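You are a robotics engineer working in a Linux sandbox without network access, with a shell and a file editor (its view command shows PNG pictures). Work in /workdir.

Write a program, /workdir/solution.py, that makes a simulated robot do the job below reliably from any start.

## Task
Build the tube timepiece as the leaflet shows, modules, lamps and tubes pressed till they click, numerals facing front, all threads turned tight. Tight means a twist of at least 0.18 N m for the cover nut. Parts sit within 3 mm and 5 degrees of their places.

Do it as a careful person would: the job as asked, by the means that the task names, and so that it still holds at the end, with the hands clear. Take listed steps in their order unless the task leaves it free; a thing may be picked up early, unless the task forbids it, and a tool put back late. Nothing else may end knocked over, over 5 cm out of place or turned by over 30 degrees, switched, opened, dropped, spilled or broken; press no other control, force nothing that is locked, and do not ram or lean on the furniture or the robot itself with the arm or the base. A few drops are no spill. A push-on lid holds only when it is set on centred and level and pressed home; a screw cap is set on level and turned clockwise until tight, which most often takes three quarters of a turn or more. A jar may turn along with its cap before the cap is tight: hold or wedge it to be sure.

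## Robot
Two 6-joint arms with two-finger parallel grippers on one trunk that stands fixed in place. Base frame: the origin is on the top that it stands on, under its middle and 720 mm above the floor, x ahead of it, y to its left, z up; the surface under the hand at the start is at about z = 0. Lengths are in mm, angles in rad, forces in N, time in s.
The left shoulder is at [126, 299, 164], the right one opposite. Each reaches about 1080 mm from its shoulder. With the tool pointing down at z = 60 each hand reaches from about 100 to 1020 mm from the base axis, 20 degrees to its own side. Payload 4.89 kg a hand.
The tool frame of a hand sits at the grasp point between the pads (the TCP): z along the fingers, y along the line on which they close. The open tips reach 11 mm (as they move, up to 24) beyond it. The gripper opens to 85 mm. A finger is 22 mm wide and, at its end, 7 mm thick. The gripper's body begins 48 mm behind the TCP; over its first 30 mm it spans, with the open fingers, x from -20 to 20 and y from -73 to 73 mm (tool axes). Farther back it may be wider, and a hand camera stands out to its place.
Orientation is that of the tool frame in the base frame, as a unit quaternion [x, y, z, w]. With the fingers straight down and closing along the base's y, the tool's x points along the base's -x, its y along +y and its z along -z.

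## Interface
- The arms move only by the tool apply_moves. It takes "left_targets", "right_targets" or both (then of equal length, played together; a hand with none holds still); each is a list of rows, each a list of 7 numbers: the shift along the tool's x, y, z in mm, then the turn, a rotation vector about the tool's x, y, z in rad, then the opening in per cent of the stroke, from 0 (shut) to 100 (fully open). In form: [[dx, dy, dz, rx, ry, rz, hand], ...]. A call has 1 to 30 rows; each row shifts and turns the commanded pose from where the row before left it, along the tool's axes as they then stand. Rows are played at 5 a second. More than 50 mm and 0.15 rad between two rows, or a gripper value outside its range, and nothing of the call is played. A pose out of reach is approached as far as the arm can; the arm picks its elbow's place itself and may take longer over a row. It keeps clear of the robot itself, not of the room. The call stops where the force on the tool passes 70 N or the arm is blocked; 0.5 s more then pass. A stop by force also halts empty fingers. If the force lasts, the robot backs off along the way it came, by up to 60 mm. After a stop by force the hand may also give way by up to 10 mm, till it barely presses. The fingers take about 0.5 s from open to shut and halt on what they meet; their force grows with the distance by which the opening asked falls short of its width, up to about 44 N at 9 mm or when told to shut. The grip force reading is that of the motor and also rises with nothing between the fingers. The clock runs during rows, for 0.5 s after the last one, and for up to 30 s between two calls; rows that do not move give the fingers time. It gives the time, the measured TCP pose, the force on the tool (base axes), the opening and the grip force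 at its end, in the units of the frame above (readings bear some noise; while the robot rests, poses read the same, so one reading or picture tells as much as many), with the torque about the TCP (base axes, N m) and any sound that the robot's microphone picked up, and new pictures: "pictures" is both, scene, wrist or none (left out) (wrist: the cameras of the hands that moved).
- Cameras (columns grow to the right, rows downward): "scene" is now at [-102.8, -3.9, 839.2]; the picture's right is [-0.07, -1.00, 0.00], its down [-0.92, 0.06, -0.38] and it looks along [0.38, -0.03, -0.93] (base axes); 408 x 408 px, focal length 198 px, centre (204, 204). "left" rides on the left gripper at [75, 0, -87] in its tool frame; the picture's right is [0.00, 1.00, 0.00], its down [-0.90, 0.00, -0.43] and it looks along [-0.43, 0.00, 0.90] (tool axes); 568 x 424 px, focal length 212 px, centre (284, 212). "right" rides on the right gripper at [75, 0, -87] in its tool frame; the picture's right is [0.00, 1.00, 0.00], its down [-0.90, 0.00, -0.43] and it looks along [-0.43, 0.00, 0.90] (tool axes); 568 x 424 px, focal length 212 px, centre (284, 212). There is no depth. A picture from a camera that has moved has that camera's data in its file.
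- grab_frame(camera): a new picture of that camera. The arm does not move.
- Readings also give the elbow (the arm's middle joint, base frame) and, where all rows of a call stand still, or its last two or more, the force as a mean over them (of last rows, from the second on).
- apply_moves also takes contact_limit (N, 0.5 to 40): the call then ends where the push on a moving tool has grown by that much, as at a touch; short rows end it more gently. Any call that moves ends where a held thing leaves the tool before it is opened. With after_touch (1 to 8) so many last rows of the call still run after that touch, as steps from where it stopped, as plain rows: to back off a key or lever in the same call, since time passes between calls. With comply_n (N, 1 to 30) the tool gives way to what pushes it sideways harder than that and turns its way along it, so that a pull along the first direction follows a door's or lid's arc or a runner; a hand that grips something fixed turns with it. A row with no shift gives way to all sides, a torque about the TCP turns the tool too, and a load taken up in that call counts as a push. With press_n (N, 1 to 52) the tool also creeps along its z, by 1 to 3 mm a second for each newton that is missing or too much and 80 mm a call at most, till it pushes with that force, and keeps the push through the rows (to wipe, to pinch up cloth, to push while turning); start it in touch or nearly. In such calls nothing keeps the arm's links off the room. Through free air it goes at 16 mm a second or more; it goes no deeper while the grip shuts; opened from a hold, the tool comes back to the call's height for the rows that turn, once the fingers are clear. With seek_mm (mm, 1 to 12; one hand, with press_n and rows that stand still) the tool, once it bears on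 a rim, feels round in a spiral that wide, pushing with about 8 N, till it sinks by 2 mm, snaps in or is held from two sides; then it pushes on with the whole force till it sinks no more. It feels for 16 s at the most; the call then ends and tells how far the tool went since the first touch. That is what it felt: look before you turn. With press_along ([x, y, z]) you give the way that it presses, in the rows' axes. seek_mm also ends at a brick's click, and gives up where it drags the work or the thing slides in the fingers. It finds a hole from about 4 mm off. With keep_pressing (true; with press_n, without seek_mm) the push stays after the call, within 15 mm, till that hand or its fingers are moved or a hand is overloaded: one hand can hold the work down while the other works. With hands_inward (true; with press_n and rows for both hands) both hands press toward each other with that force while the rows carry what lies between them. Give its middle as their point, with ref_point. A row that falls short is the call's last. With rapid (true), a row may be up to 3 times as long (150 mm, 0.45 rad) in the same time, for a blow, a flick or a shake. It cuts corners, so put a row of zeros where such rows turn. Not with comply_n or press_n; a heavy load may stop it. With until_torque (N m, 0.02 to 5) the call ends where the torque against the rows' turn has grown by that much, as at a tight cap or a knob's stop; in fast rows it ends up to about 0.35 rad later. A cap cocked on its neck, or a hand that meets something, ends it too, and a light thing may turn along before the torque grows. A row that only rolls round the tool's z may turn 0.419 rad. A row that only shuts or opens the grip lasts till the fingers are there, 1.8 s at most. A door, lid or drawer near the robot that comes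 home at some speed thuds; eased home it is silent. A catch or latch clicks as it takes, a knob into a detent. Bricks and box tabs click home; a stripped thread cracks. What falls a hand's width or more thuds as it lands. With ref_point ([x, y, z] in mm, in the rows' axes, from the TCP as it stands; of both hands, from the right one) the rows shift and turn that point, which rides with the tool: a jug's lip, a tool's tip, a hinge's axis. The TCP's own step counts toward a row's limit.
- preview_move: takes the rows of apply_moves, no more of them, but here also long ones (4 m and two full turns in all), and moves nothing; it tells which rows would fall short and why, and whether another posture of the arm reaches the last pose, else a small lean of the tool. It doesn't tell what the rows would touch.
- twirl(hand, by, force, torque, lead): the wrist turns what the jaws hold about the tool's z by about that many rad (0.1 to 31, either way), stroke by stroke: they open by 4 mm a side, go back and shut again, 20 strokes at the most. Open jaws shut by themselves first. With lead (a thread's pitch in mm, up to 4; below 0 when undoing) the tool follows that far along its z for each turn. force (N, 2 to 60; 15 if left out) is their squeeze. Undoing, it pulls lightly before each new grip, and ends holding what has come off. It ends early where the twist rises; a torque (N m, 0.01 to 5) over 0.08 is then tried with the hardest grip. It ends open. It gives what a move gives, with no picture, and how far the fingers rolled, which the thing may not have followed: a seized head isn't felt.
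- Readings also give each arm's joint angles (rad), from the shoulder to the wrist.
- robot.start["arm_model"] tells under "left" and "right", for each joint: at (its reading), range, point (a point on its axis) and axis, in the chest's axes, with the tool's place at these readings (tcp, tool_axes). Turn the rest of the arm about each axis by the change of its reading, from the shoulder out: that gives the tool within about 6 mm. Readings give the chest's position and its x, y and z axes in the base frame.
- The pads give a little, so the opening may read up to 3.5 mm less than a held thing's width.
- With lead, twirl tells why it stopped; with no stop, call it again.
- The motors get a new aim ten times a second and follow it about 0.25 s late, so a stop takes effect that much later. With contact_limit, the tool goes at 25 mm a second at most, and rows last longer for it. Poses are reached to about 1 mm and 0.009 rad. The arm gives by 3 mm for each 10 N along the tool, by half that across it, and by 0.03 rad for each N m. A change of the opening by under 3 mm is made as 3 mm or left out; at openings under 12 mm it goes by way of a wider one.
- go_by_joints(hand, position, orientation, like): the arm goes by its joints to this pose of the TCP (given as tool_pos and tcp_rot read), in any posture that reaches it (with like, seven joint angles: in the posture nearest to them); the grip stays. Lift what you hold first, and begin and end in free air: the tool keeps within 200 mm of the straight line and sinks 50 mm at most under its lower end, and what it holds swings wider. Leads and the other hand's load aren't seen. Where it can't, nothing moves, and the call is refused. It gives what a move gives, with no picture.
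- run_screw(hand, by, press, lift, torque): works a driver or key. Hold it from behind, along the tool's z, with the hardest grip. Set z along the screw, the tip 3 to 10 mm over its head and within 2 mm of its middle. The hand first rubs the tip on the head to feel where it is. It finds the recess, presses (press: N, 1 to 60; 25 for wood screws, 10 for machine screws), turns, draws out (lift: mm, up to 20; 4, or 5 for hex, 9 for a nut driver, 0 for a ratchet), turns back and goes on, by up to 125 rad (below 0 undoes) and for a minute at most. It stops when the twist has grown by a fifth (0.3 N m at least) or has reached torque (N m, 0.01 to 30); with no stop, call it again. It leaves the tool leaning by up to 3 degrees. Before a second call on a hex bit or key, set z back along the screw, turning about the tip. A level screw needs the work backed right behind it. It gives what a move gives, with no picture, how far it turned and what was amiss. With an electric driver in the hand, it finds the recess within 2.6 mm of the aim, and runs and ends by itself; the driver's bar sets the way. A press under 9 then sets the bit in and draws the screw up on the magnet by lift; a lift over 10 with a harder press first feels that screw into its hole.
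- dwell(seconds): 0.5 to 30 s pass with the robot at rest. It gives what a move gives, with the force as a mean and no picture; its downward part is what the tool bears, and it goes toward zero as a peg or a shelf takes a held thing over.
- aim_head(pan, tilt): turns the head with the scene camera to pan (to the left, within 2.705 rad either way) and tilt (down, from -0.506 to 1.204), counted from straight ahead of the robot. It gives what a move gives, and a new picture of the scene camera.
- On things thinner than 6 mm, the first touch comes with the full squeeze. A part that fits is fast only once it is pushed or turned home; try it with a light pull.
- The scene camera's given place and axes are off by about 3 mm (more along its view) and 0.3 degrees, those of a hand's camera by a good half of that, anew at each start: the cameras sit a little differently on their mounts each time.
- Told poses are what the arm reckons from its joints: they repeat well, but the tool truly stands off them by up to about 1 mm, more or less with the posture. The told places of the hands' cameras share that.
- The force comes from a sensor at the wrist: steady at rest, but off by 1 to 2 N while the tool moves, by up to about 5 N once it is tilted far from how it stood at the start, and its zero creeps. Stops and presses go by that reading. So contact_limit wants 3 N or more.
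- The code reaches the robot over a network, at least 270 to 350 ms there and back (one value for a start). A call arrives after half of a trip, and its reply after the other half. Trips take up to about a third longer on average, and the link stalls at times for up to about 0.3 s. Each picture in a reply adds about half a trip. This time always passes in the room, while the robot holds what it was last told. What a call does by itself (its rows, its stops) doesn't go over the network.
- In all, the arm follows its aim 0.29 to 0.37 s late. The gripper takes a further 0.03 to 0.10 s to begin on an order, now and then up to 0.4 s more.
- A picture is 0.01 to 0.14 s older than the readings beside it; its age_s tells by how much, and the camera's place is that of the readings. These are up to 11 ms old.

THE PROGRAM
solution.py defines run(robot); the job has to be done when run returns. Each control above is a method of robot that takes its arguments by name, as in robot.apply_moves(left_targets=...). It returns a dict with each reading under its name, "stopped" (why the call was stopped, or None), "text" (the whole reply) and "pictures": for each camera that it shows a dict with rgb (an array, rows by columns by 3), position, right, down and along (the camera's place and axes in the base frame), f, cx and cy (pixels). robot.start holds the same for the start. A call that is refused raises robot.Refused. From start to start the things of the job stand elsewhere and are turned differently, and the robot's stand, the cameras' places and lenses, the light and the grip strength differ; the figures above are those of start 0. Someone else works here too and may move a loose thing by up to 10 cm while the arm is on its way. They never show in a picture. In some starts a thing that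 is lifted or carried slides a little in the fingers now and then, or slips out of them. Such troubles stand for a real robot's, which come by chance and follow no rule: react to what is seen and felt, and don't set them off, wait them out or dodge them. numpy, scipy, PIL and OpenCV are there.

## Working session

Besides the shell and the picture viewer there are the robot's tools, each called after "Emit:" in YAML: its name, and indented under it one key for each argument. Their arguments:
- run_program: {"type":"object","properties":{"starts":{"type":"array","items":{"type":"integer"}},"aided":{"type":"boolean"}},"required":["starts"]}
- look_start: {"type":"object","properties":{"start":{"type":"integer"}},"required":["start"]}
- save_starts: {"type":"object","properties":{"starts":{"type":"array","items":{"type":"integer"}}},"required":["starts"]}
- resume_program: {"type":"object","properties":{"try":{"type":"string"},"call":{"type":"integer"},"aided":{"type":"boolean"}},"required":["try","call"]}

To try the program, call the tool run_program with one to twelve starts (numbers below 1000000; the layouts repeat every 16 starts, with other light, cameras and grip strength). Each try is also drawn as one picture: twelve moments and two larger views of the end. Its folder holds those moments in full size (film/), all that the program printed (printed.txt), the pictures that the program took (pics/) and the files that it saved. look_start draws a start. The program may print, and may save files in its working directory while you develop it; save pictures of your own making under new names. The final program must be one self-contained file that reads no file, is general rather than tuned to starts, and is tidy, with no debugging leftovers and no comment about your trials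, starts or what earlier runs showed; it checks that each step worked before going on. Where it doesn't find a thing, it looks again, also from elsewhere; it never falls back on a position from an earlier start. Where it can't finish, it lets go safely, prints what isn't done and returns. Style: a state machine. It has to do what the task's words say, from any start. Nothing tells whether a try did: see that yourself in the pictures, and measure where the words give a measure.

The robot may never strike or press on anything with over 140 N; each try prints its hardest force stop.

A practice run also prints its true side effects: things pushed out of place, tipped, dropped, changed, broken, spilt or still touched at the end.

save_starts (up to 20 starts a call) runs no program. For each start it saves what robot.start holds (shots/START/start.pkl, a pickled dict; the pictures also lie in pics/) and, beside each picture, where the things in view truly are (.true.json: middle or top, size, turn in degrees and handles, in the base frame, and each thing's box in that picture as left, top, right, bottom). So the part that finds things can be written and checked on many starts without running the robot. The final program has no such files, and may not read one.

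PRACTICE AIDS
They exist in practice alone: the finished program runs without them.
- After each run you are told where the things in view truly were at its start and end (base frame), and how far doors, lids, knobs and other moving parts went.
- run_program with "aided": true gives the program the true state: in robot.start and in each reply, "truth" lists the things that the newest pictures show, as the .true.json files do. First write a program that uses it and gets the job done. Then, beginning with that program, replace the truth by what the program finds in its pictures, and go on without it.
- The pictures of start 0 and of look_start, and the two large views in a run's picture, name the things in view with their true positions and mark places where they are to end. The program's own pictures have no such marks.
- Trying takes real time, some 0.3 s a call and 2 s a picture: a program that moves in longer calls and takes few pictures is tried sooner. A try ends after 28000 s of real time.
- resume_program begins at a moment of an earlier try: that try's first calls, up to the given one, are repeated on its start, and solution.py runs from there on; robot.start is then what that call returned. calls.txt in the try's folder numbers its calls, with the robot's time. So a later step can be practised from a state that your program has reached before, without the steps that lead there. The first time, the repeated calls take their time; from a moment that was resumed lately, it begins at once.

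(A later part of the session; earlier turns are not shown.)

View /workdir/view/a.png

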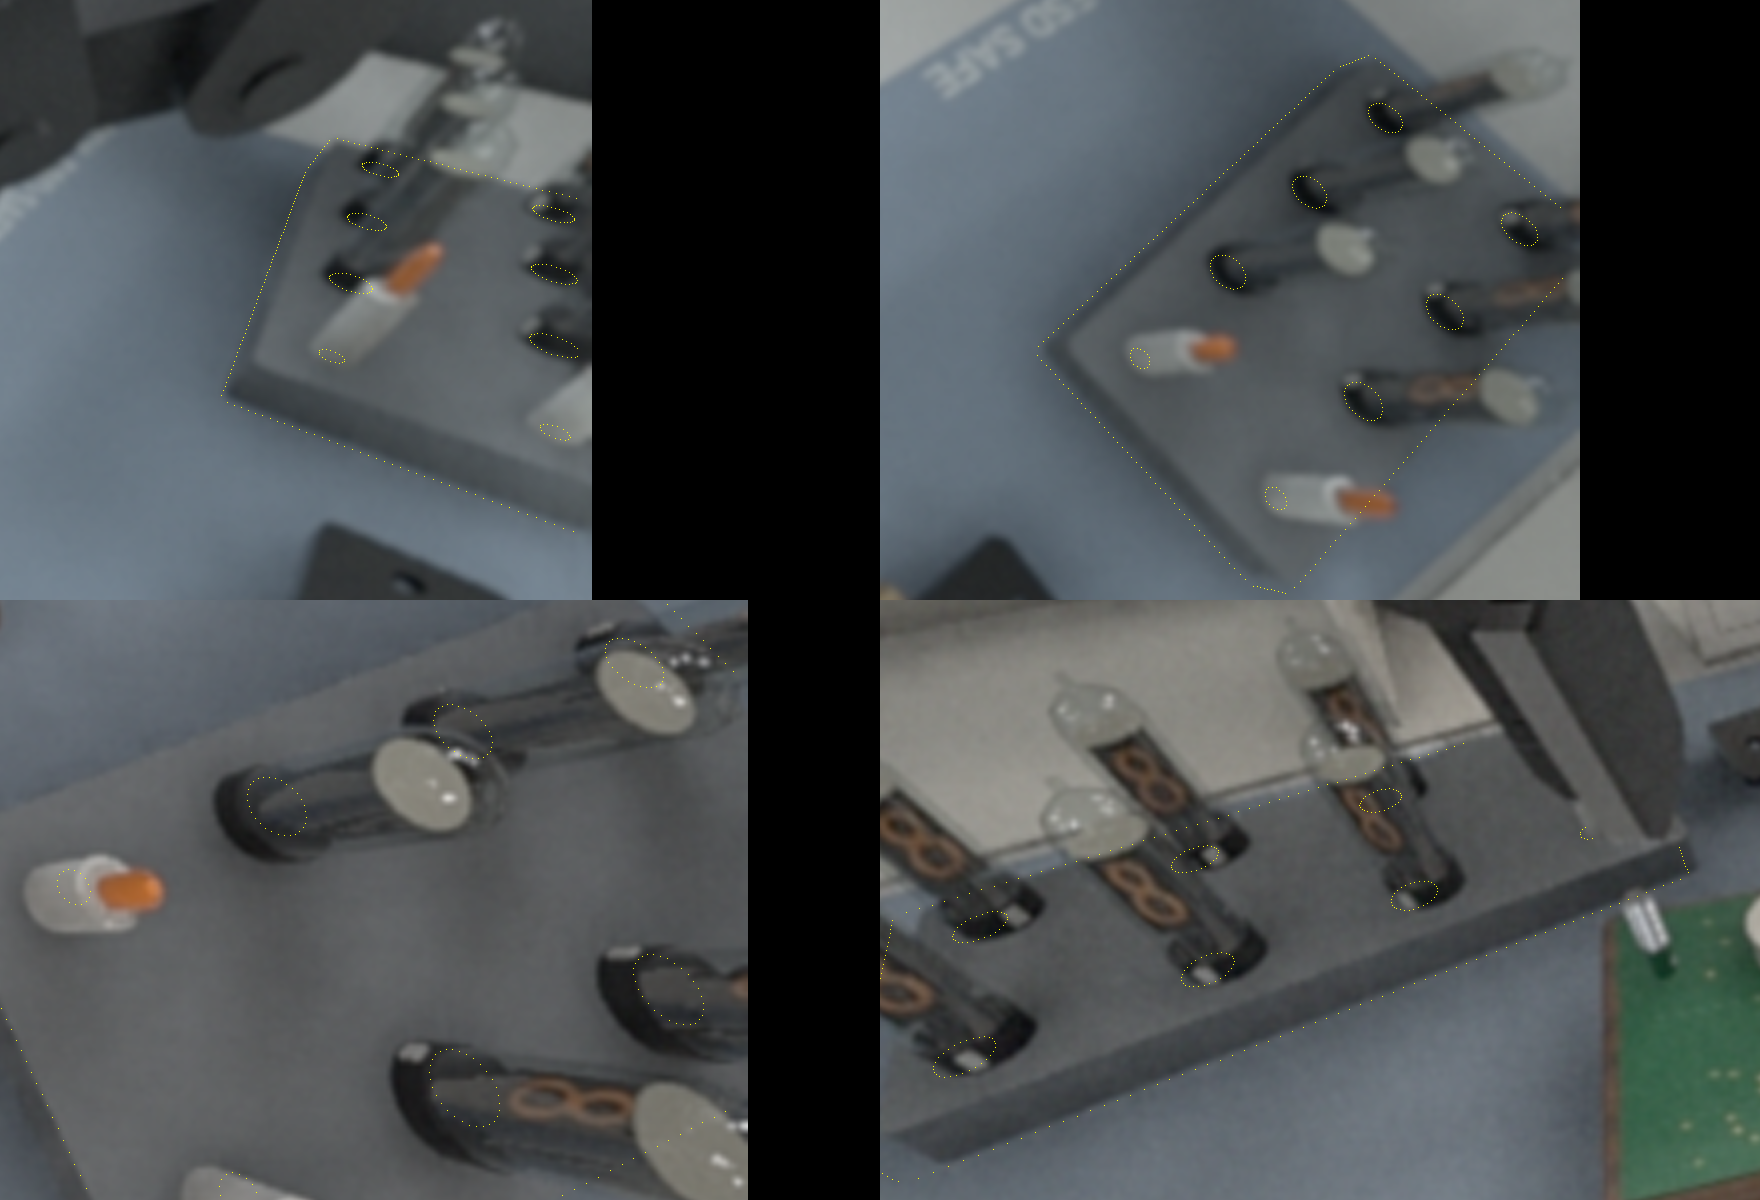

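```bash
cd /workdir && wc -l src/*.py && cat src/k_build.py
```

```text
    77 src/a_head.py
    85 src/b_arm.py
   214 src/c_space.py
   150 src/d_body.py
   275 src/e_see.py
   165 src/f_kit.py
   236 src/g_find.py
   130 src/h_grasp.py
   122 src/i_chart.py
   157 src/j_cell.py
   586 src/k_build.py
  2197 total


# ---------------------------------------------------------------- the state machine

PECKS = [np.zeros(3), np.zeros(3), *[reach * carry(turn(Z, angle), X) for reach, step in ((0.9, 60), (1.8, 45))
                        for angle in range(0, 360, step)]]
SNAPPING = (*MODULES, LAMP, TUBE)
TIGHT, PATIENCE = 0.28, 330


def aim_for(held, place, level=False):
    """The pose on the arm's grid that brings a held part to a place. A slight lean makes up for the grid."""
    tool = place @ inverse(held)
    if level:
        turned = turn(Z, yaw_of(tool @ DOWN)) @ DOWN
        return on_grid(shifted(turned, place[:3, 3] - carry(turned, held[:3, 3])))
    point, lever = np.round(tool[:3, 3]), place[:3, 3] - tool[:3, 3]
    lean = np.cross(lever, (tool[:3, 3] - point) * (1, 1, 0)) / (lever @ lever)
    return pose(point, Rotation.from_rotvec(lean).as_matrix() @ tool[:3, :3])


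class Builder:
    """Each state is a method that does one step and returns the next state.

    The part in work is the thing. It goes to a seat on the plinth or, where no hold brings it there, to a
    spare place in its holder or on the mat to be taken anew. It is engaged once it is in its socket.
    Each step, and each setback all the more, wears the patience down; each part that is seated restores it.
    """

    def __init__(self, robot):
        self.cell = Cell(robot)
        self.open = list(range(len(SEATS)))
        self.thing = self.grasp = self.host = self.taken = self.hint = None
        self.patience, self.pecks, self.engaged, self.failed = PATIENCE, 0, False, []

    @property
    def arm(self):
        return self.cell.arm

    @property
    def chart(self):
        return self.cell.chart

    @property
    def kind(self):
        return SEATS[self.open[0]][0]

    @property
    def seat(self):
        """The number of the seat to which the part is going, or None if it goes to a spare place."""
        if self.host is not self.chart.plinth:
            return None
        return min(self.open, key=lambda seat: distance(SEATS[seat][1], self.grasp.seat))

    @property
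    def place(self):
        """Where the part in hand is to go."""
        return self.host.frame @ self.grasp.seat if self.host else self.grasp.seat

    @property
    def height(self):
        """How far the part in hand is above its place."""
        return (self.arm.measured @ self.chart.held - self.place)[2, 3]

    def run(self):
        state = self.prepare
        while state and self.patience > 0:
            self.patience -= 1
            state = self.attempt(state, self.recover)
        for state in (self.carry_away, self.put_down, self.stand_up):
            self.attempt(state)
        if self.open:
            print('Not done:', ', '.join(SEATS[seat][0].name for seat in self.open))

    def attempt(self, state, otherwise=None):
        try:
            return state()
        except (Trouble, self.cell.robot.Refused) as trouble:
            print(f'{state.__name__}: {trouble}')
            self.patience -= 20
            return otherwise

    # Finding the kit

    def prepare(self):
        """Stands both arms up, and finds the bench and the plinth with the scene camera."""
        cell = self.cell
        bench = find_mat([cell.overview(0.0)]) or find_mat([cell.overview(pan) for pan in (-0.6, 0.6)])
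        if bench is None:
            raise Trouble('the mat does not show')
        cell.chart = Chart(bench)
        for hand in HANDS:
            cell.park(hand)
        view = cell.overview(0.0)
        cell.chart.bench = bench = find_mat([view]) or bench
        view.balance(bench, [])
        cell.chart.things.append(find_slab([Search(view, bench, [])], PLINTH, bench))
        return self.survey

    def survey(self):
        """Calibrates both hand cameras on the plinth and charts the bench."""
        bench, shots = self.chart.bench, []
        for hand in ('left', 'right'):
            shots += self.cell.calibrate(hand)
            for y in bench.left - 110 - 260 * np.arange(4):
                if (y > 0) == (hand == 'left'):
                    shots.append(self.cell.look_at((bench.far - 170, y, 0), WIDE, 10, hands=[hand]))
        self.chart.revise([self.cell.view(shot) for shot in shots if shot])
        self.chart.floor = 0
        return self.choose

    def choose(self):
        """Picks the next part in the leaflet's order."""
        if not self.open:
            return None
        loose = self.chart.loose(self.kind)
        if not loose:
            return self.search
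        self.thing = min(loose, key=lambda thing: (thing.bottom < 20, thing.middle[0]))
        return self.locate

    def search(self):
        """Looks for a missing part: round where it was last seen, then all over the bench."""
        chart, bench, known, eyes = self.chart, self.chart.bench, self.chart.loose(self.kind), []
        hint = chart.plinth.middle if self.hint is None else self.hint
        spots = lattice((130, bench.far - 110), bench.left - 50 - 180 * np.arange(6), [0])
        for spot in [hint * (1, 1, 0)] * 2 + sorted(spots, key=lambda spot: np.linalg.norm(spot - hint)):
            shot = self.cell.look_at(spot, 240, 20, eyes)
            if shot:
                eyes.append(shot.picture['position'])
                view = self.cell.view(shot)
                chart.revise([view])
                if self.kind is TUBE and len(chart.all_of(TUBE)) < KIT[TUBE]:
                    chart.things += chart.find([view], TUBE, spot)[:1]
                if any(thing not in known for thing in chart.loose(self.kind)):
                    return self.choose
        raise Trouble(f'no {self.kind.name} is to be seen')

    def locate(self):
        """Measures from two sides how the chosen part lies."""
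        chart, thing, views = self.chart, self.thing, []
        self.hint = thing.middle
        if thing.kind is TUBE and lean_of(thing.frame) < 5:
            return self.read_tube if thing.bottom < 20 else self.plan
        for _ in range(2):
            shot = self.cell.look_at(thing.middle, NEAR, 28, [view.eye for view in views])
            views += [self.cell.view(shot)] if shot else []
        if not views:
            raise Trouble(f'no view of the {thing.kind.name}')
        chart.things.remove(thing)
        found = chart.find(views, thing.kind, thing.middle, 40)
        if found:
            self.thing = min(found, key=lambda other: np.linalg.norm(other.middle - thing.middle))
            if thing.kind in MODULES:
                free = chart.judge(views, self.thing, free=True)
                print('      level %.2f free %.2f lean %.0f'%(self.thing.merit,free.merit,lean_of(free.frame)))
                if free.merit > self.thing.merit + 0.05 or lean_of(self.thing.frame) > 5:
                    self.thing = free
            chart.note(self.thing)
        chart.revise(views)
        return self.plan if self.thing in chart.things else self.choose

    def read_tube(self):
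        """Measures where the chosen tube stands and which way its numeral faces. A hidden mark is turned to light."""
        chart, tube = self.chart, self.thing
        for side in yaw_of(tube.frame) - 90 + np.array([0, 50, -50, 110, -110, 180]):
            shot = self.cell.look_at(carry(tube.frame, 11 * Z), NEAR, 42, side=side)
            if shot:
                view = self.cell.view(shot)
                chart.revise([view])
                if tube not in chart.things:
                    return self.choose
                tube.frame = chart.judge([view], tube).frame
                frame = read_mark(view, tube.frame, solids_of(chart.apart_from(tube), glass=True))
                if frame is not None:
                    tube.frame = frame
                    return self.plan
        return self.plan_detour

    # Taking a part

    def open_seats(self):
        """The plinth, and the poses in which the chosen part may sit on it, each with a cost."""
        kind, plinth = self.thing.kind, self.chart.plinth
        step = 360 if kind is TUBE else kind.period or 15
        return plinth, [(0, frame) for seat in self.open if SEATS[seat][0] is kind
                        for frame in turned(plinth.frame @ SEATS[seat][1], step)]

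    def spare_places(self):
        """Where else the chosen part can stand, and on what: in its holder if it has pins, else on the mat.

        It may be let go from a little higher. One that lies on its back may be turned only part of the way.
        """
        thing, kind, holders = self.thing, self.thing.kind, self.chart.all_of(TUBE_HOLDER)
        if holders and kind in (LAMP, TUBE):
            places = [(12 * drop, frame) for drop in (0, 2.5) for slot in self.chart.free_slots(kind, thing)
                      for frame in turned(shifted(slot, drop * Z), 15)]
            return holders[0], [(cost, frame) for cost, frame in places
                                if kind is LAMP or angle_between(frame, thing.frame) > 115 or thing.frame[2, 2] < 0.9]
        spot = self.free_spot()
        tips = [0, *[sign * tip for tip in (40, 65, 85) if tip < lean_of(thing.frame) - 55 for sign in (1, -1)]]
        return None, [(2 * abs(tip) + 6 * drop, shifted(frame @ kind.lying(tip), drop * Z))
                      for tip in tips for drop in (0, 4, 7.5) for frame in turned(pose(spot), 30)]

    def better_lies(self):
        """Poses on a free spot in which the chosen part lies as it does now, but can be taken to stand it up."""
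        thing, (_, places) = self.thing, self.spare_places()
        lie = shifted(thing.frame, -np.append(thing.middle[:2], thing.bottom))
        frames = [spot @ lie for spot in turned(pose(self.free_spot()), 45)]
        grasps = [best_grasp(self.planners(), Thing(thing.kind, frame), places, None, self.arm.hand) for frame in frames]
        return None, [(grasp.cost, frame) for grasp, frame in zip(grasps, frames) if grasp]

    def planners(self):
        return {hand: self.cell.planner(hand, self.thing) for hand in HANDS}

    def choose_grasp(self, host, seats):
        """Takes on the best way to bring the chosen part to one of the seats. Returns whether there is one."""
        grasp = best_grasp(self.planners(), self.thing, seats, self.plinth_if(host), self.arm.hand, self.failed)
        if grasp:
            self.grasp = grasp
            self.head_for(host, grasp.seat)
        return bool(grasp)

    def plinth_if(self, host):
        return host.frame if host is self.chart.plinth else None

    def head_for(self, host, seat):
        self.host, self.grasp.seat = host, inverse(host.frame) @ seat if host else seat

    def plan(self):
        """Chooses the hand, the hold and the seat."""
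        thing, (plinth, seats) = self.thing, self.open_seats()
        nearest = min(seats, key=lambda seat: distance(seat[1], thing.frame) + angle_between(seat[1], thing.frame) / 99)
        self.engaged = bool(lean_of(thing.frame) < 5
                            and np.all(np.abs(nearest[1] - thing.frame)[:3, 3] < (2, 2, thing.kind.entry)))
        if self.choose_grasp(plinth, [nearest] if self.engaged else seats):
            return self.fetch
        self.engaged = False
        return self.plan_detour

    def plan_detour(self):
        """Chooses how to set a part down elsewhere, when no hold brings it to its seat."""
        if not self.choose_grasp(*self.spare_places()) and not self.choose_grasp(*self.better_lies()):
            raise Trouble(f'no way to take the {self.thing.kind.name}')
        return self.fetch

    def plan_anew(self):
        """Chooses another place for the part in hand."""
        planner = self.cell.planner(self.arm.hand)
        for host, seats in [self.open_seats(), self.spare_places()][self.seat is None:]:
            _, seat = best_seat(planner, self.thing.kind, self.grasp.pinch, self.chart.held, seats, self.plinth_if(host))
            if seat is not None:
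                self.head_for(host, seat)
                return self.bring
        raise Trouble(f'no place for the {self.thing.kind.name}')

    def free_spot(self):
        """A free spot on the bench near the chosen part that both hands can reach."""
        thing, bench = self.thing, self.chart.bench
        spots = lattice(np.arange(160, bench.far - 70, 15), np.arange(bench.left - MAT_LENGTH, bench.left, 15), [0])
        room = Clutter(solids_of(self.chart.apart_from(thing))).distances(spots + 10 * Z)
        from_arms = np.hypot(spots[:, 0] - SHOULDER[0], np.abs(spots[:, 1]) + SHOULDER[1])
        ease = np.minimum(room, thing.kind.radius + 50) + np.minimum(from_arms, 300)
        ease -= np.maximum(np.abs(spots[:, 1]) - 280, 0)
        return spots[np.argmin(np.linalg.norm(spots - thing.middle, axis=1) - 20 * ease)]

    def fetch(self):
        """Goes over the part, makes sure that the robot accepts the whole way, and looks once more."""
        cell, thing, grasp = self.cell, self.thing, self.grasp
        tool, final = thing.frame @ inverse(grasp.held), self.place @ inverse(grasp.held)
        turns = [] if self.seat is None else working_turns(cell.planner(grasp.hand, thing), thing.kind, final,
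                                                           grasp.pinch.width + RELEASE)
        cell.arms[grasp.hand].opening = grasp.opening
        try:
            cell.go(grasp.hand, shifted(tool, HOVER * way_out(tool)), shifted(tool, HOVER / 2 * way_out(tool)), tool)
            cell.way(self.arm, [shifted(final, HOVER * Z), final, *[spun(final, angle) for angle in turns]],
                     carry(grasp.held, thing.kind.points), thing)
        except Blocked:
            self.patience -= 4
            return self.plan_detour if self.seat is None else self.plan
        seen = self.chart.judge([cell.view(cell.shoot())], thing)
        print('      hover',seen.merit,(seen.frame-thing.frame)[:3,3],angle_between(seen.frame,thing.frame))
        if seen.merit < 0.4:
            raise Trouble(f'the {thing.kind.name} is not as it was')
        thing.frame = seen.frame
        return self.take

    def take(self):
        """Closes the fingers on the part and lifts it, unless it sits in its socket already."""
        arm, thing, grasp = self.arm, self.thing, self.grasp
        tool = thing.frame @ inverse(grasp.held)
        self.failed.append(tool)
        arm.line(on_grid(shifted(tool, 24 * way_out(tool))))
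        arm.settle(arm.aim)
        unloaded = arm.force[2]
        if arm.feel(on_grid(tool), 6, 4):
            raise Trouble(f'the fingers met something on their way to the {thing.kind.name}')
        if abs(arm.grip(0) - grasp.pinch.width) > 2.5:
            raise Trouble(f'the fingers did not close on the {thing.kind.name}')
        self.chart.load, self.pecks, arm.heard = thing, 0, []
        self.chart.held = self.taken = pose(carry(inverse(arm.measured), tool[:3, 3]) * (1, 0, 1)) @ grasp.held
        if self.engaged:
            return self.screw if thing.kind is NUT else self.press_home
        start = arm.aim
        stuck = arm.feel(shifted(start, 9 * Z), 12, 3)
        print('      weight %.1f'%(unloaded-arm.force[2]))
        if stuck or unloaded - arm.force[2] > 3.5:
            arm.feel(start, 12)
            self.let_go()
            raise Trouble(f'the {thing.kind.name} does not come free')
        arm.line(shifted(start, HOVER * Z))
        self.failed.pop()
        return self.bring

    # Setting it in

    def measure_load(self, view):
        """Measures how the part sits in the fingers, starting from how it was taken."""
        chart, tool, kind = self.chart, self.arm.measured, self.thing.kind
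        frame = tool @ self.taken
        pivot = pose(carry(frame, self.grasp.pinch.point), tool[:3, :3])
        seen, share = home_in([view], kind, frame, (1.5, 0.6, 0.2, 0.1, 0.3, 0.5 * (kind.period > 0)), pivot=pivot)
        def show(F): return '%s %s'%((inverse(tool)@F-self.taken)[:3,3],np.degrees(Rotation.from_matrix((inverse(tool)@F@inverse(self.taken))[:3,:3]).as_rotvec()).round(1))
        print('      load %.2f'%share,show(seen),'gap',self.arm.gap)
        if share < 0.3:
            raise Trouble(f'the {kind.name} does not show in the fingers')
        chart.held = inverse(tool) @ seen

    def look_past_load(self):
        """Measures the part in hand, and the plinth or holder that is to take it, in one picture."""
        view = self.cell.view(self.cell.shoot())
        self.measure_load(view)
        load = Thing(self.thing.kind, self.arm.measured @ self.chart.held)
        self.chart.measure(self.host, view, solids_of([load], glass=True))

    def over(self, height, offset=0.0):
        """The hand's pose that holds the part so high over its place."""
        level = self.thing.kind is NUT and self.seat is not None
        return aim_for(self.chart.held, shifted(self.place, height * Z + offset), level)

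    def bring(self):
        """Carries the part over its place."""
        try:
            self.cell.go(self.arm.hand, self.over(HOVER), self.over(0))
        except Blocked:
            self.patience -= 4
            return self.plan_anew
        if not self.host:
            return self.set_down
        self.look_past_load()
        return self.align if distance(self.over(HOVER), self.arm.aim) < 6 else self.bring

    def set_down(self):
        """Lowers the part till it stands on the spare spot."""
        self.arm.line(self.over(8))
        self.arm.feel(shifted(self.arm.aim, -14 * Z))
        return self.release

    def align(self):
        """Holds the part just over its socket, and corrects the hand until one picture shows the two in line.

        After a miss it aims a little to the side. A nut is first aimed beside its stud, to learn the stud's height.
        """
        arm, kind = self.arm, self.thing.kind
        offsets = [2.5 * arm.aim[:3, 1]] * (kind is NUT) + PECKS
        if self.pecks >= len(offsets):
            raise Trouble(f'the {kind.name} does not go in')
        offset, ends = offsets[self.pecks], np.outer((1, -1), X) * (kind.radius - 10) * (kind.period > 0)
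        for attempt in range(4):
            tool = self.over(kind.entry + 5, offset)
            if attempt and np.allclose(tool, arm.aim, atol=0.004):
                break
            if arm.feel(tool, 6, 8):
                raise Trouble(f'the {kind.name} met something above its seat')
            arm.settle(tool)
            self.look_past_load()
            miss = np.abs(carry(arm.measured @ self.chart.held, ends) - carry(self.place, ends) - offset)[:, :2].max()
            print('      miss %.2f'%miss,self.chart.plinth.frame[:3,3],'%.2f'%yaw_of(self.chart.plinth.frame))
            if miss > 6:
                return self.bring
            if miss < 0.4 + 0.1 * attempt + 0.6 * (kind is COVER or kind is NUT and not self.pecks):
                break
        return self.set_in

    def set_in(self):
        """Lowers the part till it touches and tries whether it is in. The socket's rim tells its true height."""
        arm, kind = self.arm, self.thing.kind
        arm.heard, above = [], arm.aim
        arm.feel(shifted(arm.aim, -(self.height + 1.5) * Z))
        touch, inside = self.height, kind.entry - 1.3 if kind is NUT else 3.5
        if touch > 3.5:
            arm.press(17 if kind in MODULES else 6)
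        if kind is TUBE and self.seat is not None and self.height > inside:
            self.find_keyway()
        height = self.height
        print('      peck',self.pecks,'touch %.1f height %.1f'%(touch,self.height),arm.force,arm.heard,(arm.measured@self.chart.held-self.place)[:2,3])
        sunk = kind is not NUT and height < touch - (0.9 if kind in MODULES else 3)
        self.engaged = sunk or height < inside and (self.pecks or kind is not NUT)
        if not self.engaged:
            arm.ease()
            self.engaged = arm.feel(above, 3.5) and kind in MODULES
        if self.engaged and self.seat is None:
            return self.release
        if self.engaged:
            return {NUT: self.screw, TUBE: self.face_front}.get(kind, self.press_home)
        self.taken = inverse(above) @ shifted(above @ self.taken, np.clip(kind.entry - height, -4, 4) * Z)
        self.chart.held = inverse(above) @ shifted(above @ self.chart.held, np.clip(kind.entry - height, -4, 4) * Z)
        self.pecks += 1
        return self.align

    def turn_under_push(self, degrees, step, **options):
        """Turns the hand counterclockwise while it pushes lightly. Returns whether the twist stopped it."""
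        arm = self.arm
        count = max(1, round(abs(degrees) / step))
        stop = arm.play([spun(arm.aim, degrees * row / count) for row in range(1, count + 1)], press_n=4,
                        press_along=(-arm.aim[2, :3]).tolist(), **options)
        arm.aim = shifted(arm.aim, ((arm.measured - arm.aim)[2, 3] - arm.GIVE * max(arm.force[2], 0)) * Z)
        return bool(stop)

    def find_keyway(self):
        """Turns the tube to and fro till its key drops in."""
        for degrees in (SWEEP, -2 * SWEEP):
            self.turn_under_push(degrees, 3, until_torque=0.08)
            if self.height < 3.5:
                return

    def press_home(self):
        """Presses the part down; one that snaps in, ever harder till it clicks."""
        arm, kind = self.arm, self.thing.kind
        for force in (18, 25, 32, 39, 46) if kind in SNAPPING else (6, 6, 9, 12):
            if kind not in SNAPPING and self.height > 2:
                arm.feel(shifted(arm.aim, -(self.height + 1.5) * Z))
            arm.press(force)
            print('      press',force,'height %.1f'%self.height,arm.force,arm.heard)
            if arm.clicked if kind in SNAPPING else self.height < 2:
                arm.ease()
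                return self.release
        arm.ease()
        if kind in MODULES:
            return self.press_board
        raise Trouble(f'the {kind.name} does not go home')

    def press_board(self):
        """Loosens the hold on a module that sticks half way, and presses on its board with the fingertips."""
        arm = self.arm
        arm.grip(self.grasp.pinch.width + 3)
        for force in (10, 20, 30, 40, 50):
            arm.press(force)
            print('      board',force,'height %.1f'%self.height,arm.force,arm.heard)
            if arm.clicked:
                break
        arm.ease()
        if not arm.clicked:
            raise Trouble(f'the {self.thing.kind.name} does not click')
        return self.release

    def face_front(self):
        """Feels for both ends of the tube's play in its keyway and leaves it midway."""
        arm, ends = self.arm, []
        arm.ease()
        start = arm.aim
        for sign in (1, -1):
            arm.play(straight(arm.aim, spun(start, sign * 30), 5, 1.2), until_torque=0.06)
            ends.append(wrap(yaw_of(arm.measured @ inverse(start))))
        print('      ends',np.round(ends,1),arm.heard)
        arm.follow(straight(arm.aim, spun(start, np.mean(ends) if 19 < ends[0] - ends[1] < 32 else 0), 5, 3))
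        arm.settle(arm.aim)
        return self.press_home

    def screw(self):
        """Turns the nut down, stroke by stroke, till it is tight."""
        arm, chart = self.arm, self.chart
        start, depth, opening = on_grid(arm.aim), self.grasp.held[2, 3], self.grasp.pinch.width + RELEASE
        span = max(stroke(self.cell.planner(arm.hand), start, opening), 2 * STROKE)
        for _ in range(3300 // span + 2):
            if self.turn_under_push(-span, 15, until_torque=0.1):
                for _ in range(12):
                    print('      twist %.2f'%arm.twist,'height %.1f'%self.height)
                    if arm.twist > TIGHT:
                        if self.height > 3.5:
                            raise Trouble('the nut jams before it is down')
                        return self.release
                    self.turn_under_push(-4, 2)
            print('      stroke',span,'height %.1f'%self.height,arm.force,arm.twist)
            level = (arm.measured @ chart.held)[2, 3]
            arm.grip(opening)
            back = wrap(yaw_of(start @ inverse(arm.aim)) - 170) + 170
            arm.play([spun(arm.aim, back * share) for share in np.linspace(0, 1, int(back / 22) + 2)[1:]])
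            arm.settle(pose((*start[:2, 3], round(level + depth)), start[:3, :3]))
            chart.held = shifted(chart.held, ((arm.measured @ chart.held)[2, 3] - level) * Z)
            if abs(arm.grip(0) - self.grasp.pinch.width) > 2.5:
                raise Trouble('the nut came off its stud')
        raise Trouble('the nut does not get tight')

    def release(self):
        """Opens the fingers and draws them off the part."""
        arm, thing = self.arm, self.thing
        thing.frame, thing.seated = self.place, self.seat is not None
        self.let_go()
        self.patience -= 20 * (not thing.seated)
        return self.check if thing.seated else self.locate

    def let_go(self):
        arm = self.arm
        self.chart.load, self.engaged = None, False
        arm.grip(self.grasp.pinch.width + RELEASE)
        arm.line(on_grid(shifted(arm.aim, HOVER * way_out(arm.aim))))
        arm.settle(arm.aim)

    def check(self):
        """Makes sure that the part has stayed on its seat: by its click if it has one, else by pictures."""
        thing, chart = self.thing, self.chart
        if thing.kind in SNAPPING and not self.arm.clicked:
            thing.seated = False
            raise Trouble(f'the {thing.kind.name} sprang out again')
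        if thing.kind not in SNAPPING:
            shot = self.cell.shoot()
            if not self.shows_seated(shot):
                shot = self.cell.look_at(thing.middle, NEAR, 30, [shot.picture['position']])
                if shot and not self.shows_seated(shot):
                    chart.things.remove(thing)
                    raise Trouble(f'the {thing.kind.name} is not on its seat')
        self.open.remove(self.seat)
        self.patience, self.failed, self.cell.shunned = PATIENCE, [], []
        return self.choose

    def shows_seated(self, shot):
        thing, view = self.thing, self.cell.view(shot)
        self.chart.measure(self.chart.plinth, view)
        share = fit([view], thing.kind, thing.frame, (1, 1, 0.3, 0, 0, 0.5), solids_of(self.chart.apart_from(thing)))[1]
        print('      check %.2f'%share,'z %.1f'%(home_in([view], thing.kind, thing.frame, (.2, .2, 3, 0, 0, 0.2), solids_of(self.chart.apart_from(thing)))[0]-thing.frame)[2,3])
        return share > 0.35

    # Ending, well or not

    def recover(self):
        """Gets the hand clear and takes the work up again where it can."""
        arm, chart = self.arm, self.chart
        self.cell.shunned = []
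        if chart is None or chart.floor:
            return self.prepare
        dropped = chart.load and arm.gap < self.grasp.pinch.width - 4
        if dropped:
            self.hint = (arm.measured @ chart.held)[:3, 3]
            chart.things.remove(chart.load)
            chart.load, self.engaged = None, False
        if chart.load and self.engaged:
            return self.back_out
        if not chart.load and arm.opening == 0:
            arm.grip(self.grasp.opening)
        if arm.aim[2, 3] < 130:
            arm.feel(on_grid(shifted(arm.aim, 45 * Z)), 10, 4)
        arm.settle(on_grid(arm.aim))
        return self.search if dropped else self.bring if chart.load else self.choose

    def back_out(self):
        """Draws a part that would not go home out of its socket. If it sticks, it is left there and taken anew."""
        arm = self.arm
        arm.ease()
        start = arm.aim
        if arm.opening == 0 and not arm.feel(shifted(start, (self.thing.kind.entry + 5 - self.height) * Z), 3.5):
            self.engaged, self.pecks = False, self.pecks + 1
            return self.align
        arm.feel(start)
        self.thing.frame = shifted(self.place, max(self.height, 0) * Z)
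        self.let_go()
        return self.plan

    def carry_away(self):
        """Takes a part that is still in hand over a free spot."""
        arm, chart = self.arm, self.chart
        if chart and chart.load and not self.engaged:
            self.cell.go(arm.hand, shifted(arm.aim, self.free_spot() + HOVER * Z - (arm.aim @ chart.held)[:3, 3]))

    def put_down(self):
        if self.chart and self.chart.load:
            self.arm.feel(shifted(self.arm.aim, -self.arm.aim[2, 3] * Z), 4, 4)
            self.let_go()

    def stand_up(self):
        if self.chart:
            self.cell.park(self.arm.hand)


def run(robot):
    Builder(robot).run()
```

```bash
cd /workdir && cat src/i_chart.py src/j_cell.py
```

```text
class Chart:
    """What is known of the bench and of the things on it."""

    def __init__(self, bench):
        self.bench, self.things, self.floor = bench, [], TALLEST
        self.load = self.held = None

    def all_of(self, kind):
        return [thing for thing in self.things if thing.kind is kind]

    def loose(self, *kinds):
        return [thing for thing in self.apart_from() if thing.kind in kinds and not thing.seated]

    def apart_from(self, *things):
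        return [thing for thing in self.things if thing not in things and thing is not self.load]

    @property
    def plinth(self):
        return self.all_of(PLINTH)[0]

    def searches(self, views, *without):
        return [Search(view, self.bench, self.apart_from(*without)) for view in views]

    def judge(self, views, thing, free=False):
        return judge(self.searches(views, thing), thing.kind, thing.frame, solids_of(self.apart_from(thing)), free)

    def measure(self, host, view, afresh=False):
        """Brings the plinth or the holder, with all that sits on it, to where a view shows it. Returns if it does.

        Afresh it is looked for all over the view.
        """
        solids = solids_of([thing for thing in self.things if thing is not host], glass=True)
        frame = upright(*host.frame[:2, 3], 0, yaw_of(host.frame))
        frame, share = (find_again(view, self.bench, host.kind, frame, solids) if afresh
                        else home_in([view], host.kind, frame, LEVEL, solids))
        if share < SURE:
            return False
        change = frame @ inverse(host.frame)
        for thing in self.things:
            if thing is host or thing.seated and host.kind is PLINTH:
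                thing.frame = change @ thing.frame
        return True

    def free_slots(self, kind, *without):
        """The places in the holder in which no part of this kind is known to stand."""
        slots = [holder.frame @ pose(slot) for holder in self.all_of(TUBE_HOLDER) for slot in SLOTS[kind]]
        parts = [thing for thing in self.apart_from(*without) if thing.kind is kind]
        return [slot for slot in slots if all(distance(slot, part.frame) > 20 for part in parts)]

    def best_of(self, views, kind, frames, free=False):
        """The thing that comes of the rough pose that fits best, each also tried further along its length."""
        searches, solids = self.searches(views), solids_of(self.apart_from())
        best = max((judge(searches, kind, frame, solids, free) for frame in frames), key=lambda thing: thing.merit)
        others = [judge(searches, kind, best.frame @ pose(x * X), solids, free) for x in (-26, -13, -5, 5, 13, 26)]
        return max(best, *others, key=lambda thing: thing.merit)

    def find_cover(self, views):
        """The cover: level on its rest or on the bench, or else aslant on whatever it has fallen on."""
        searches = self.searches(views)
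        frames = [find_slab(searches, COVER, self.bench, level).frame for level in (REST_TOP, 0)]
        cover = self.best_of(views, COVER, frames)
        if 0.15 < cover.merit < 0.62:
            frames += [find_slab(searches, COVER, self.bench, level).frame for level in (24, 40)]
            frames = [frame @ turn(Y, pitch) @ turn(X, roll) for frame in frames
                      for pitch, roll in ((0, 0), (9, 0), (-9, 0), (0, 25), (0, -25))]
            cover = max(cover, self.best_of(views, COVER, frames, free=True), key=lambda thing: thing.merit)
        return [cover] if cover.merit > SURE else []

    def find_tube_holder(self, views):
        """The holder, turned so that the tubes in it stand at their end."""
        def tubes_at_end(frame):
            return sum(self.judge(views, Thing(TUBE, frame @ pose(slot))).merit for slot in SLOTS[TUBE][:2])

        rough = find_slab(self.searches(views), TUBE_HOLDER, self.bench).frame
        holder = self.best_of(views, TUBE_HOLDER, [rough, spun(rough, 180)])
        holder.frame = max(holder.frame, spun(holder.frame, 180), key=tubes_at_end)
        return [holder] if holder.merit > SURE else []

    def find_module_holder(self, views):
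        """The holder, from its own colour or from the modules that stand in it."""
        frames = [thing.frame @ inverse(pose(SLOTS[thing.kind][0])) for thing in self.loose(*MODULES)
                  if abs(thing.frame[2, 3] - SUNK) < 1]
        holder = self.best_of(views, MODULE_HOLDER, [find_slab(self.searches(views), MODULE_HOLDER, self.bench).frame, *frames])
        return [holder] if holder.merit > SURE else []

    def find(self, views, kind, near=None, within_mm=np.inf):
        """Things of a kind that the views show and that are not on the chart.

        Tubes are looked for outside of their holder only near a given place.
        """
        if kind is COVER:
            return self.find_cover(views)
        if kind is TUBE:
            tubes = [self.judge(views, Thing(TUBE, slot)) for slot in self.free_slots(TUBE)]
            tubes = [tube for tube in tubes if tube.merit > SURE]
            if tubes or near is None:
                return tubes
        return find_parts(views, self.bench, self.apart_from(), kind, near, within_mm)

    def revise(self, views):
        """Forgets the loose parts that the views show to be gone, and notes the missing things that they show."""
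        for thing in self.loose(*KIT):
            if max(sight_of(view, thing, solids_of(self.apart_from(thing))) for view in views) > 0.5:
                if self.judge(views, thing).merit < 0.28:
                    print(f'the {thing.kind.name} is no longer where it was')
                    self.things.remove(thing)
        if not self.all_of(TUBE_HOLDER):
            self.things += self.find_tube_holder(views)
        for kind in (COVER, TUBE, *MODULES, NUT, LAMP, SPACER):
            missing = KIT[kind] - len(self.all_of(kind))
            for thing in self.find(views, kind)[:missing] if missing else ():
                self.note(thing)
        if not self.all_of(MODULE_HOLDER):
            self.things += self.find_module_holder(views)

    def note(self, thing):
        """Puts a part on the chart, and with the cover its rest."""
        self.things.append(thing)
        if thing.kind is COVER and abs(thing.frame[2, 3] - REST_TOP) < 1 and not self.all_of(COVER_REST):
            self.things.append(Thing(COVER_REST, shifted(thing.frame, -REST_TOP * Z)))


# ---------------------------------------------------------------- the robot at its bench

NEAR, WIDE = 170.0, 330.0


@dataclass
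class Shot:
    """A picture of a hand's camera, with how the robot stood."""
    hand: str
    picture: dict
    tool: np.ndarray
    blockers: list


class Cell:
    """The robot, with what it has learnt of its cameras and of the bench."""

    def __init__(self, robot):
        self.robot, self.chart = robot, None
        self.arms = {hand: Arm(robot, hand) for hand in HANDS}
        self.lenses = {hand: self.told_lens(hand) for hand in HANDS}
        self.arm, self.parked, self.shunned = self.arms[HANDS[0]], set(), []

    @property
    def joints(self):
        return {hand: arm.joints for hand, arm in self.arms.items()}

    def told_lens(self, hand):
        """A hand camera's pose in the tool's frame and its zoom, before calibration."""
        return inverse(told_pose(self.robot.start, hand)) @ camera_pose(self.robot.start['pictures'][hand]), 1.0

    def planner(self, hand, *without):
        other = PARKED if self.parked else self.arms[HANDS[hand == 'right']].joints
        solids = solids_of(self.chart.apart_from(*without), glass=True)
        shunned = [joints for whose, joints in self.shunned if whose == hand and joints is not None]
        return Planner(hand, other, self.chart.bench, solids, self.chart.floor, shunned)

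    def way(self, arm, stops, load=None, *without):
        """A free way to the first of the stops, such that the robot itself accepts it and the further stops.

        Postures at which this fails are shunned from then on.
        """
        for _ in range(5):
            planner = self.planner(arm.hand, *without)
            escape = planner.escape(arm.aim, arm.opening, load)
            path = planner.route([arm.aim, *escape][-1], stops[0], arm.opening, load)
            balk = stops[0] if path is None else arm.balks_at(escape + path, stops[1:])
            if balk is None:
                return escape + path
            print('      balk',arm.hand,'no route' if path is None else 'refused',balk[:3,3],joints_for(arm.hand,balk),np.round(planner.room(balk,arm.opening,load)))
            self.shunned.append((arm.hand, joints_for(arm.hand, balk)))
            if any(distance(balk, stop) + angle_between(balk, stop) < 15 for stop in stops):
                break
        raise Blocked(f'no free way for the {arm.hand} arm')

    def travel(self, arm, *stops):
        load = carry(self.chart.held, self.chart.load.kind.points) if self.chart.load else None
        arm.follow(self.way(arm, stops, load))

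    def park(self, hand):
        if hand not in self.parked:
            try:
                self.travel(self.arms[hand], forward(hand, PARKED)[0])
            except Blocked:
                raise Trouble(f'the {hand} arm cannot stand up') from None
            self.parked.add(hand)

    def go(self, hand, tool, *beyond):
        """Takes this hand to a pose through free air, with the other arm parked, if it can go on from there."""
        self.park(HANDS[hand == 'right'])
        self.arm = self.arms[hand]
        self.parked.discard(hand)
        self.travel(self.arm, on_grid(tool), *beyond)
        self.arm.settle(on_grid(tool))

    def overview(self, pan):
        picture = self.robot.aim_head(pan=pan, tilt=1.15)['pictures']['scene']
        return View(picture, camera_pose(picture), robot_solids(self.joints))

    def shoot(self):
        arm = self.arm
        arm.rest(pictures='wrist')
        fingers = [solid.moved(arm.measured) for solid in hand_solids(arm.gap)]
        return Shot(arm.hand, arm.reply['pictures'][arm.hand], arm.measured,
                    robot_solids(self.joints, arm.hand) + fingers)

    def view(self, shot):
        mount, zoom = self.lenses[shot.hand]
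        view = View(shot.picture, shot.tool @ mount, shot.blockers, zoom)
        view.balance(self.chart.bench, solids_of(self.chart.things, glass=True))
        return view

    def vantages(self, hands, target, reach, slant, dislike):
        """Free poses from which a hand's camera sees the target, the most fitting first."""
        options = []
        for hand, azimuth, lean, stretch in itertools.product(hands, range(0, 360, 15), (0, 12, -12, 24, -20, 36),
                                                              (1, 1.2, 1.5)):
            aside = np.clip(slant + lean, 12, 27)
            tool = turn(Z, azimuth) @ DOWN @ turn(Y, aside - slant - lean)
            ray = reach * stretch * carry(turn(Y, -aside), Z)
            tool = shifted(tool, target - carry(tool, CAMERA + ray))
            q = joints_for(hand, tool)
            if q is not None:
                effort = 5 * np.abs(q - self.arms[hand].joints).max() + 15 * (hand in self.parked)
                options.append((abs(lean) + 60 * (stretch - 1) + effort + dislike(carry(tool, CAMERA)), hand, tool))
        planners = {hand: self.planner(hand) for hand in hands}
        for _, hand, tool in sorted(options, key=lambda option: option[0]):
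            own, things = planners[hand].room(tool, self.arms[hand].opening)
            if own > 10 and things > 18 and planners[hand].sees(tool, target):
                yield hand, tool

    def look_at(self, target, reach=NEAR, slant=20, earlier=(), side=None, hands=HANDS):
        """A picture of the target, or None. It is taken slant degrees from overhead, from a given side if
        there is one, and else from another direction than the earlier cameras."""
        def dislike(eye):
            way = (eye - target) / np.linalg.norm(eye - target)
            if side is not None:
                return abs(wrap(np.degrees(np.arctan2(way[1], way[0])) - side))
            return sum(3 * max(40 - np.degrees(np.arccos(min(way @ (other - target) / np.linalg.norm(other - target), 1))), 0)
                       for other in earlier)

        for hand, tool in itertools.islice(self.vantages(hands, np.array(target, float), reach, slant, dislike), 3):
            try:
                self.go(hand, tool)
                return self.shoot()
            except Trouble as trouble:
                print(f'{trouble}; trying another place to look from')
        return None

    def calibrate(self, hand):
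        """Learns how a hand's camera sits on its mount from several pictures of the plinth."""
        plinth, shots = self.chart.plinth, []
        for place, reach, slant in ((0, 300, 10), (-50, NEAR, 30), (50, NEAR, 30), (0, 210, 35)):
            eyes = [shot.picture['position'] for shot in shots]
            shot = self.look_at(carry(plinth.frame, (place, 0, BOARD)), reach, slant, eyes, hands=[hand])
            if shot:
                shots.append(shot)
                self.chart.measure(plinth, self.view(shot))
        if len(shots) < 3:
            raise Trouble(f'the {hand} camera gets no view of the plinth')
        mount, zoom = self.lenses[hand]
        plinth.frame = upright(*plinth.frame[:2, 3], 0, yaw_of(plinth.frame))
        for reaches in ((6, 4, 3), (3, 2, 1.25)):
            sights = [(view, visible_edges(view, PLINTH, plinth.frame),
                       lambda p, camera=view.frame: np.diag([1 + p[9] / 100, 1 + p[9] / 100, 1, 1])
                       @ inverse(camera @ nudge(p)) @ plinth.frame @ upright(p[6], p[7], 0, p[8]))
                      for view in map(self.view, shots)]
            p, share, _ = register(sights, (2, 2, 3.5, 0.25, 0.25, 0.25, 3, 3, 1, 0.3), reaches)
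            mount, zoom = self.lenses[hand] = mount @ nudge(p), zoom * (1 + p[9] / 100)
            plinth.frame = plinth.frame @ upright(p[6], p[7], 0, p[8])
        print(hand, 'lens', mount[:3, 3]-CAMERA, np.degrees(Rotation.from_matrix((inverse(self.told_lens(hand)[0])@mount)[:3, :3]).as_rotvec()), '%.4f %.2f'%(zoom, share), plinth.frame[:2,3],'%.2f'%yaw_of(plinth.frame))
        if share < 0.4:
            self.lenses[hand] = self.told_lens(hand)
            raise Trouble(f'the pictures of the {hand} camera do not agree')
        return shots
```

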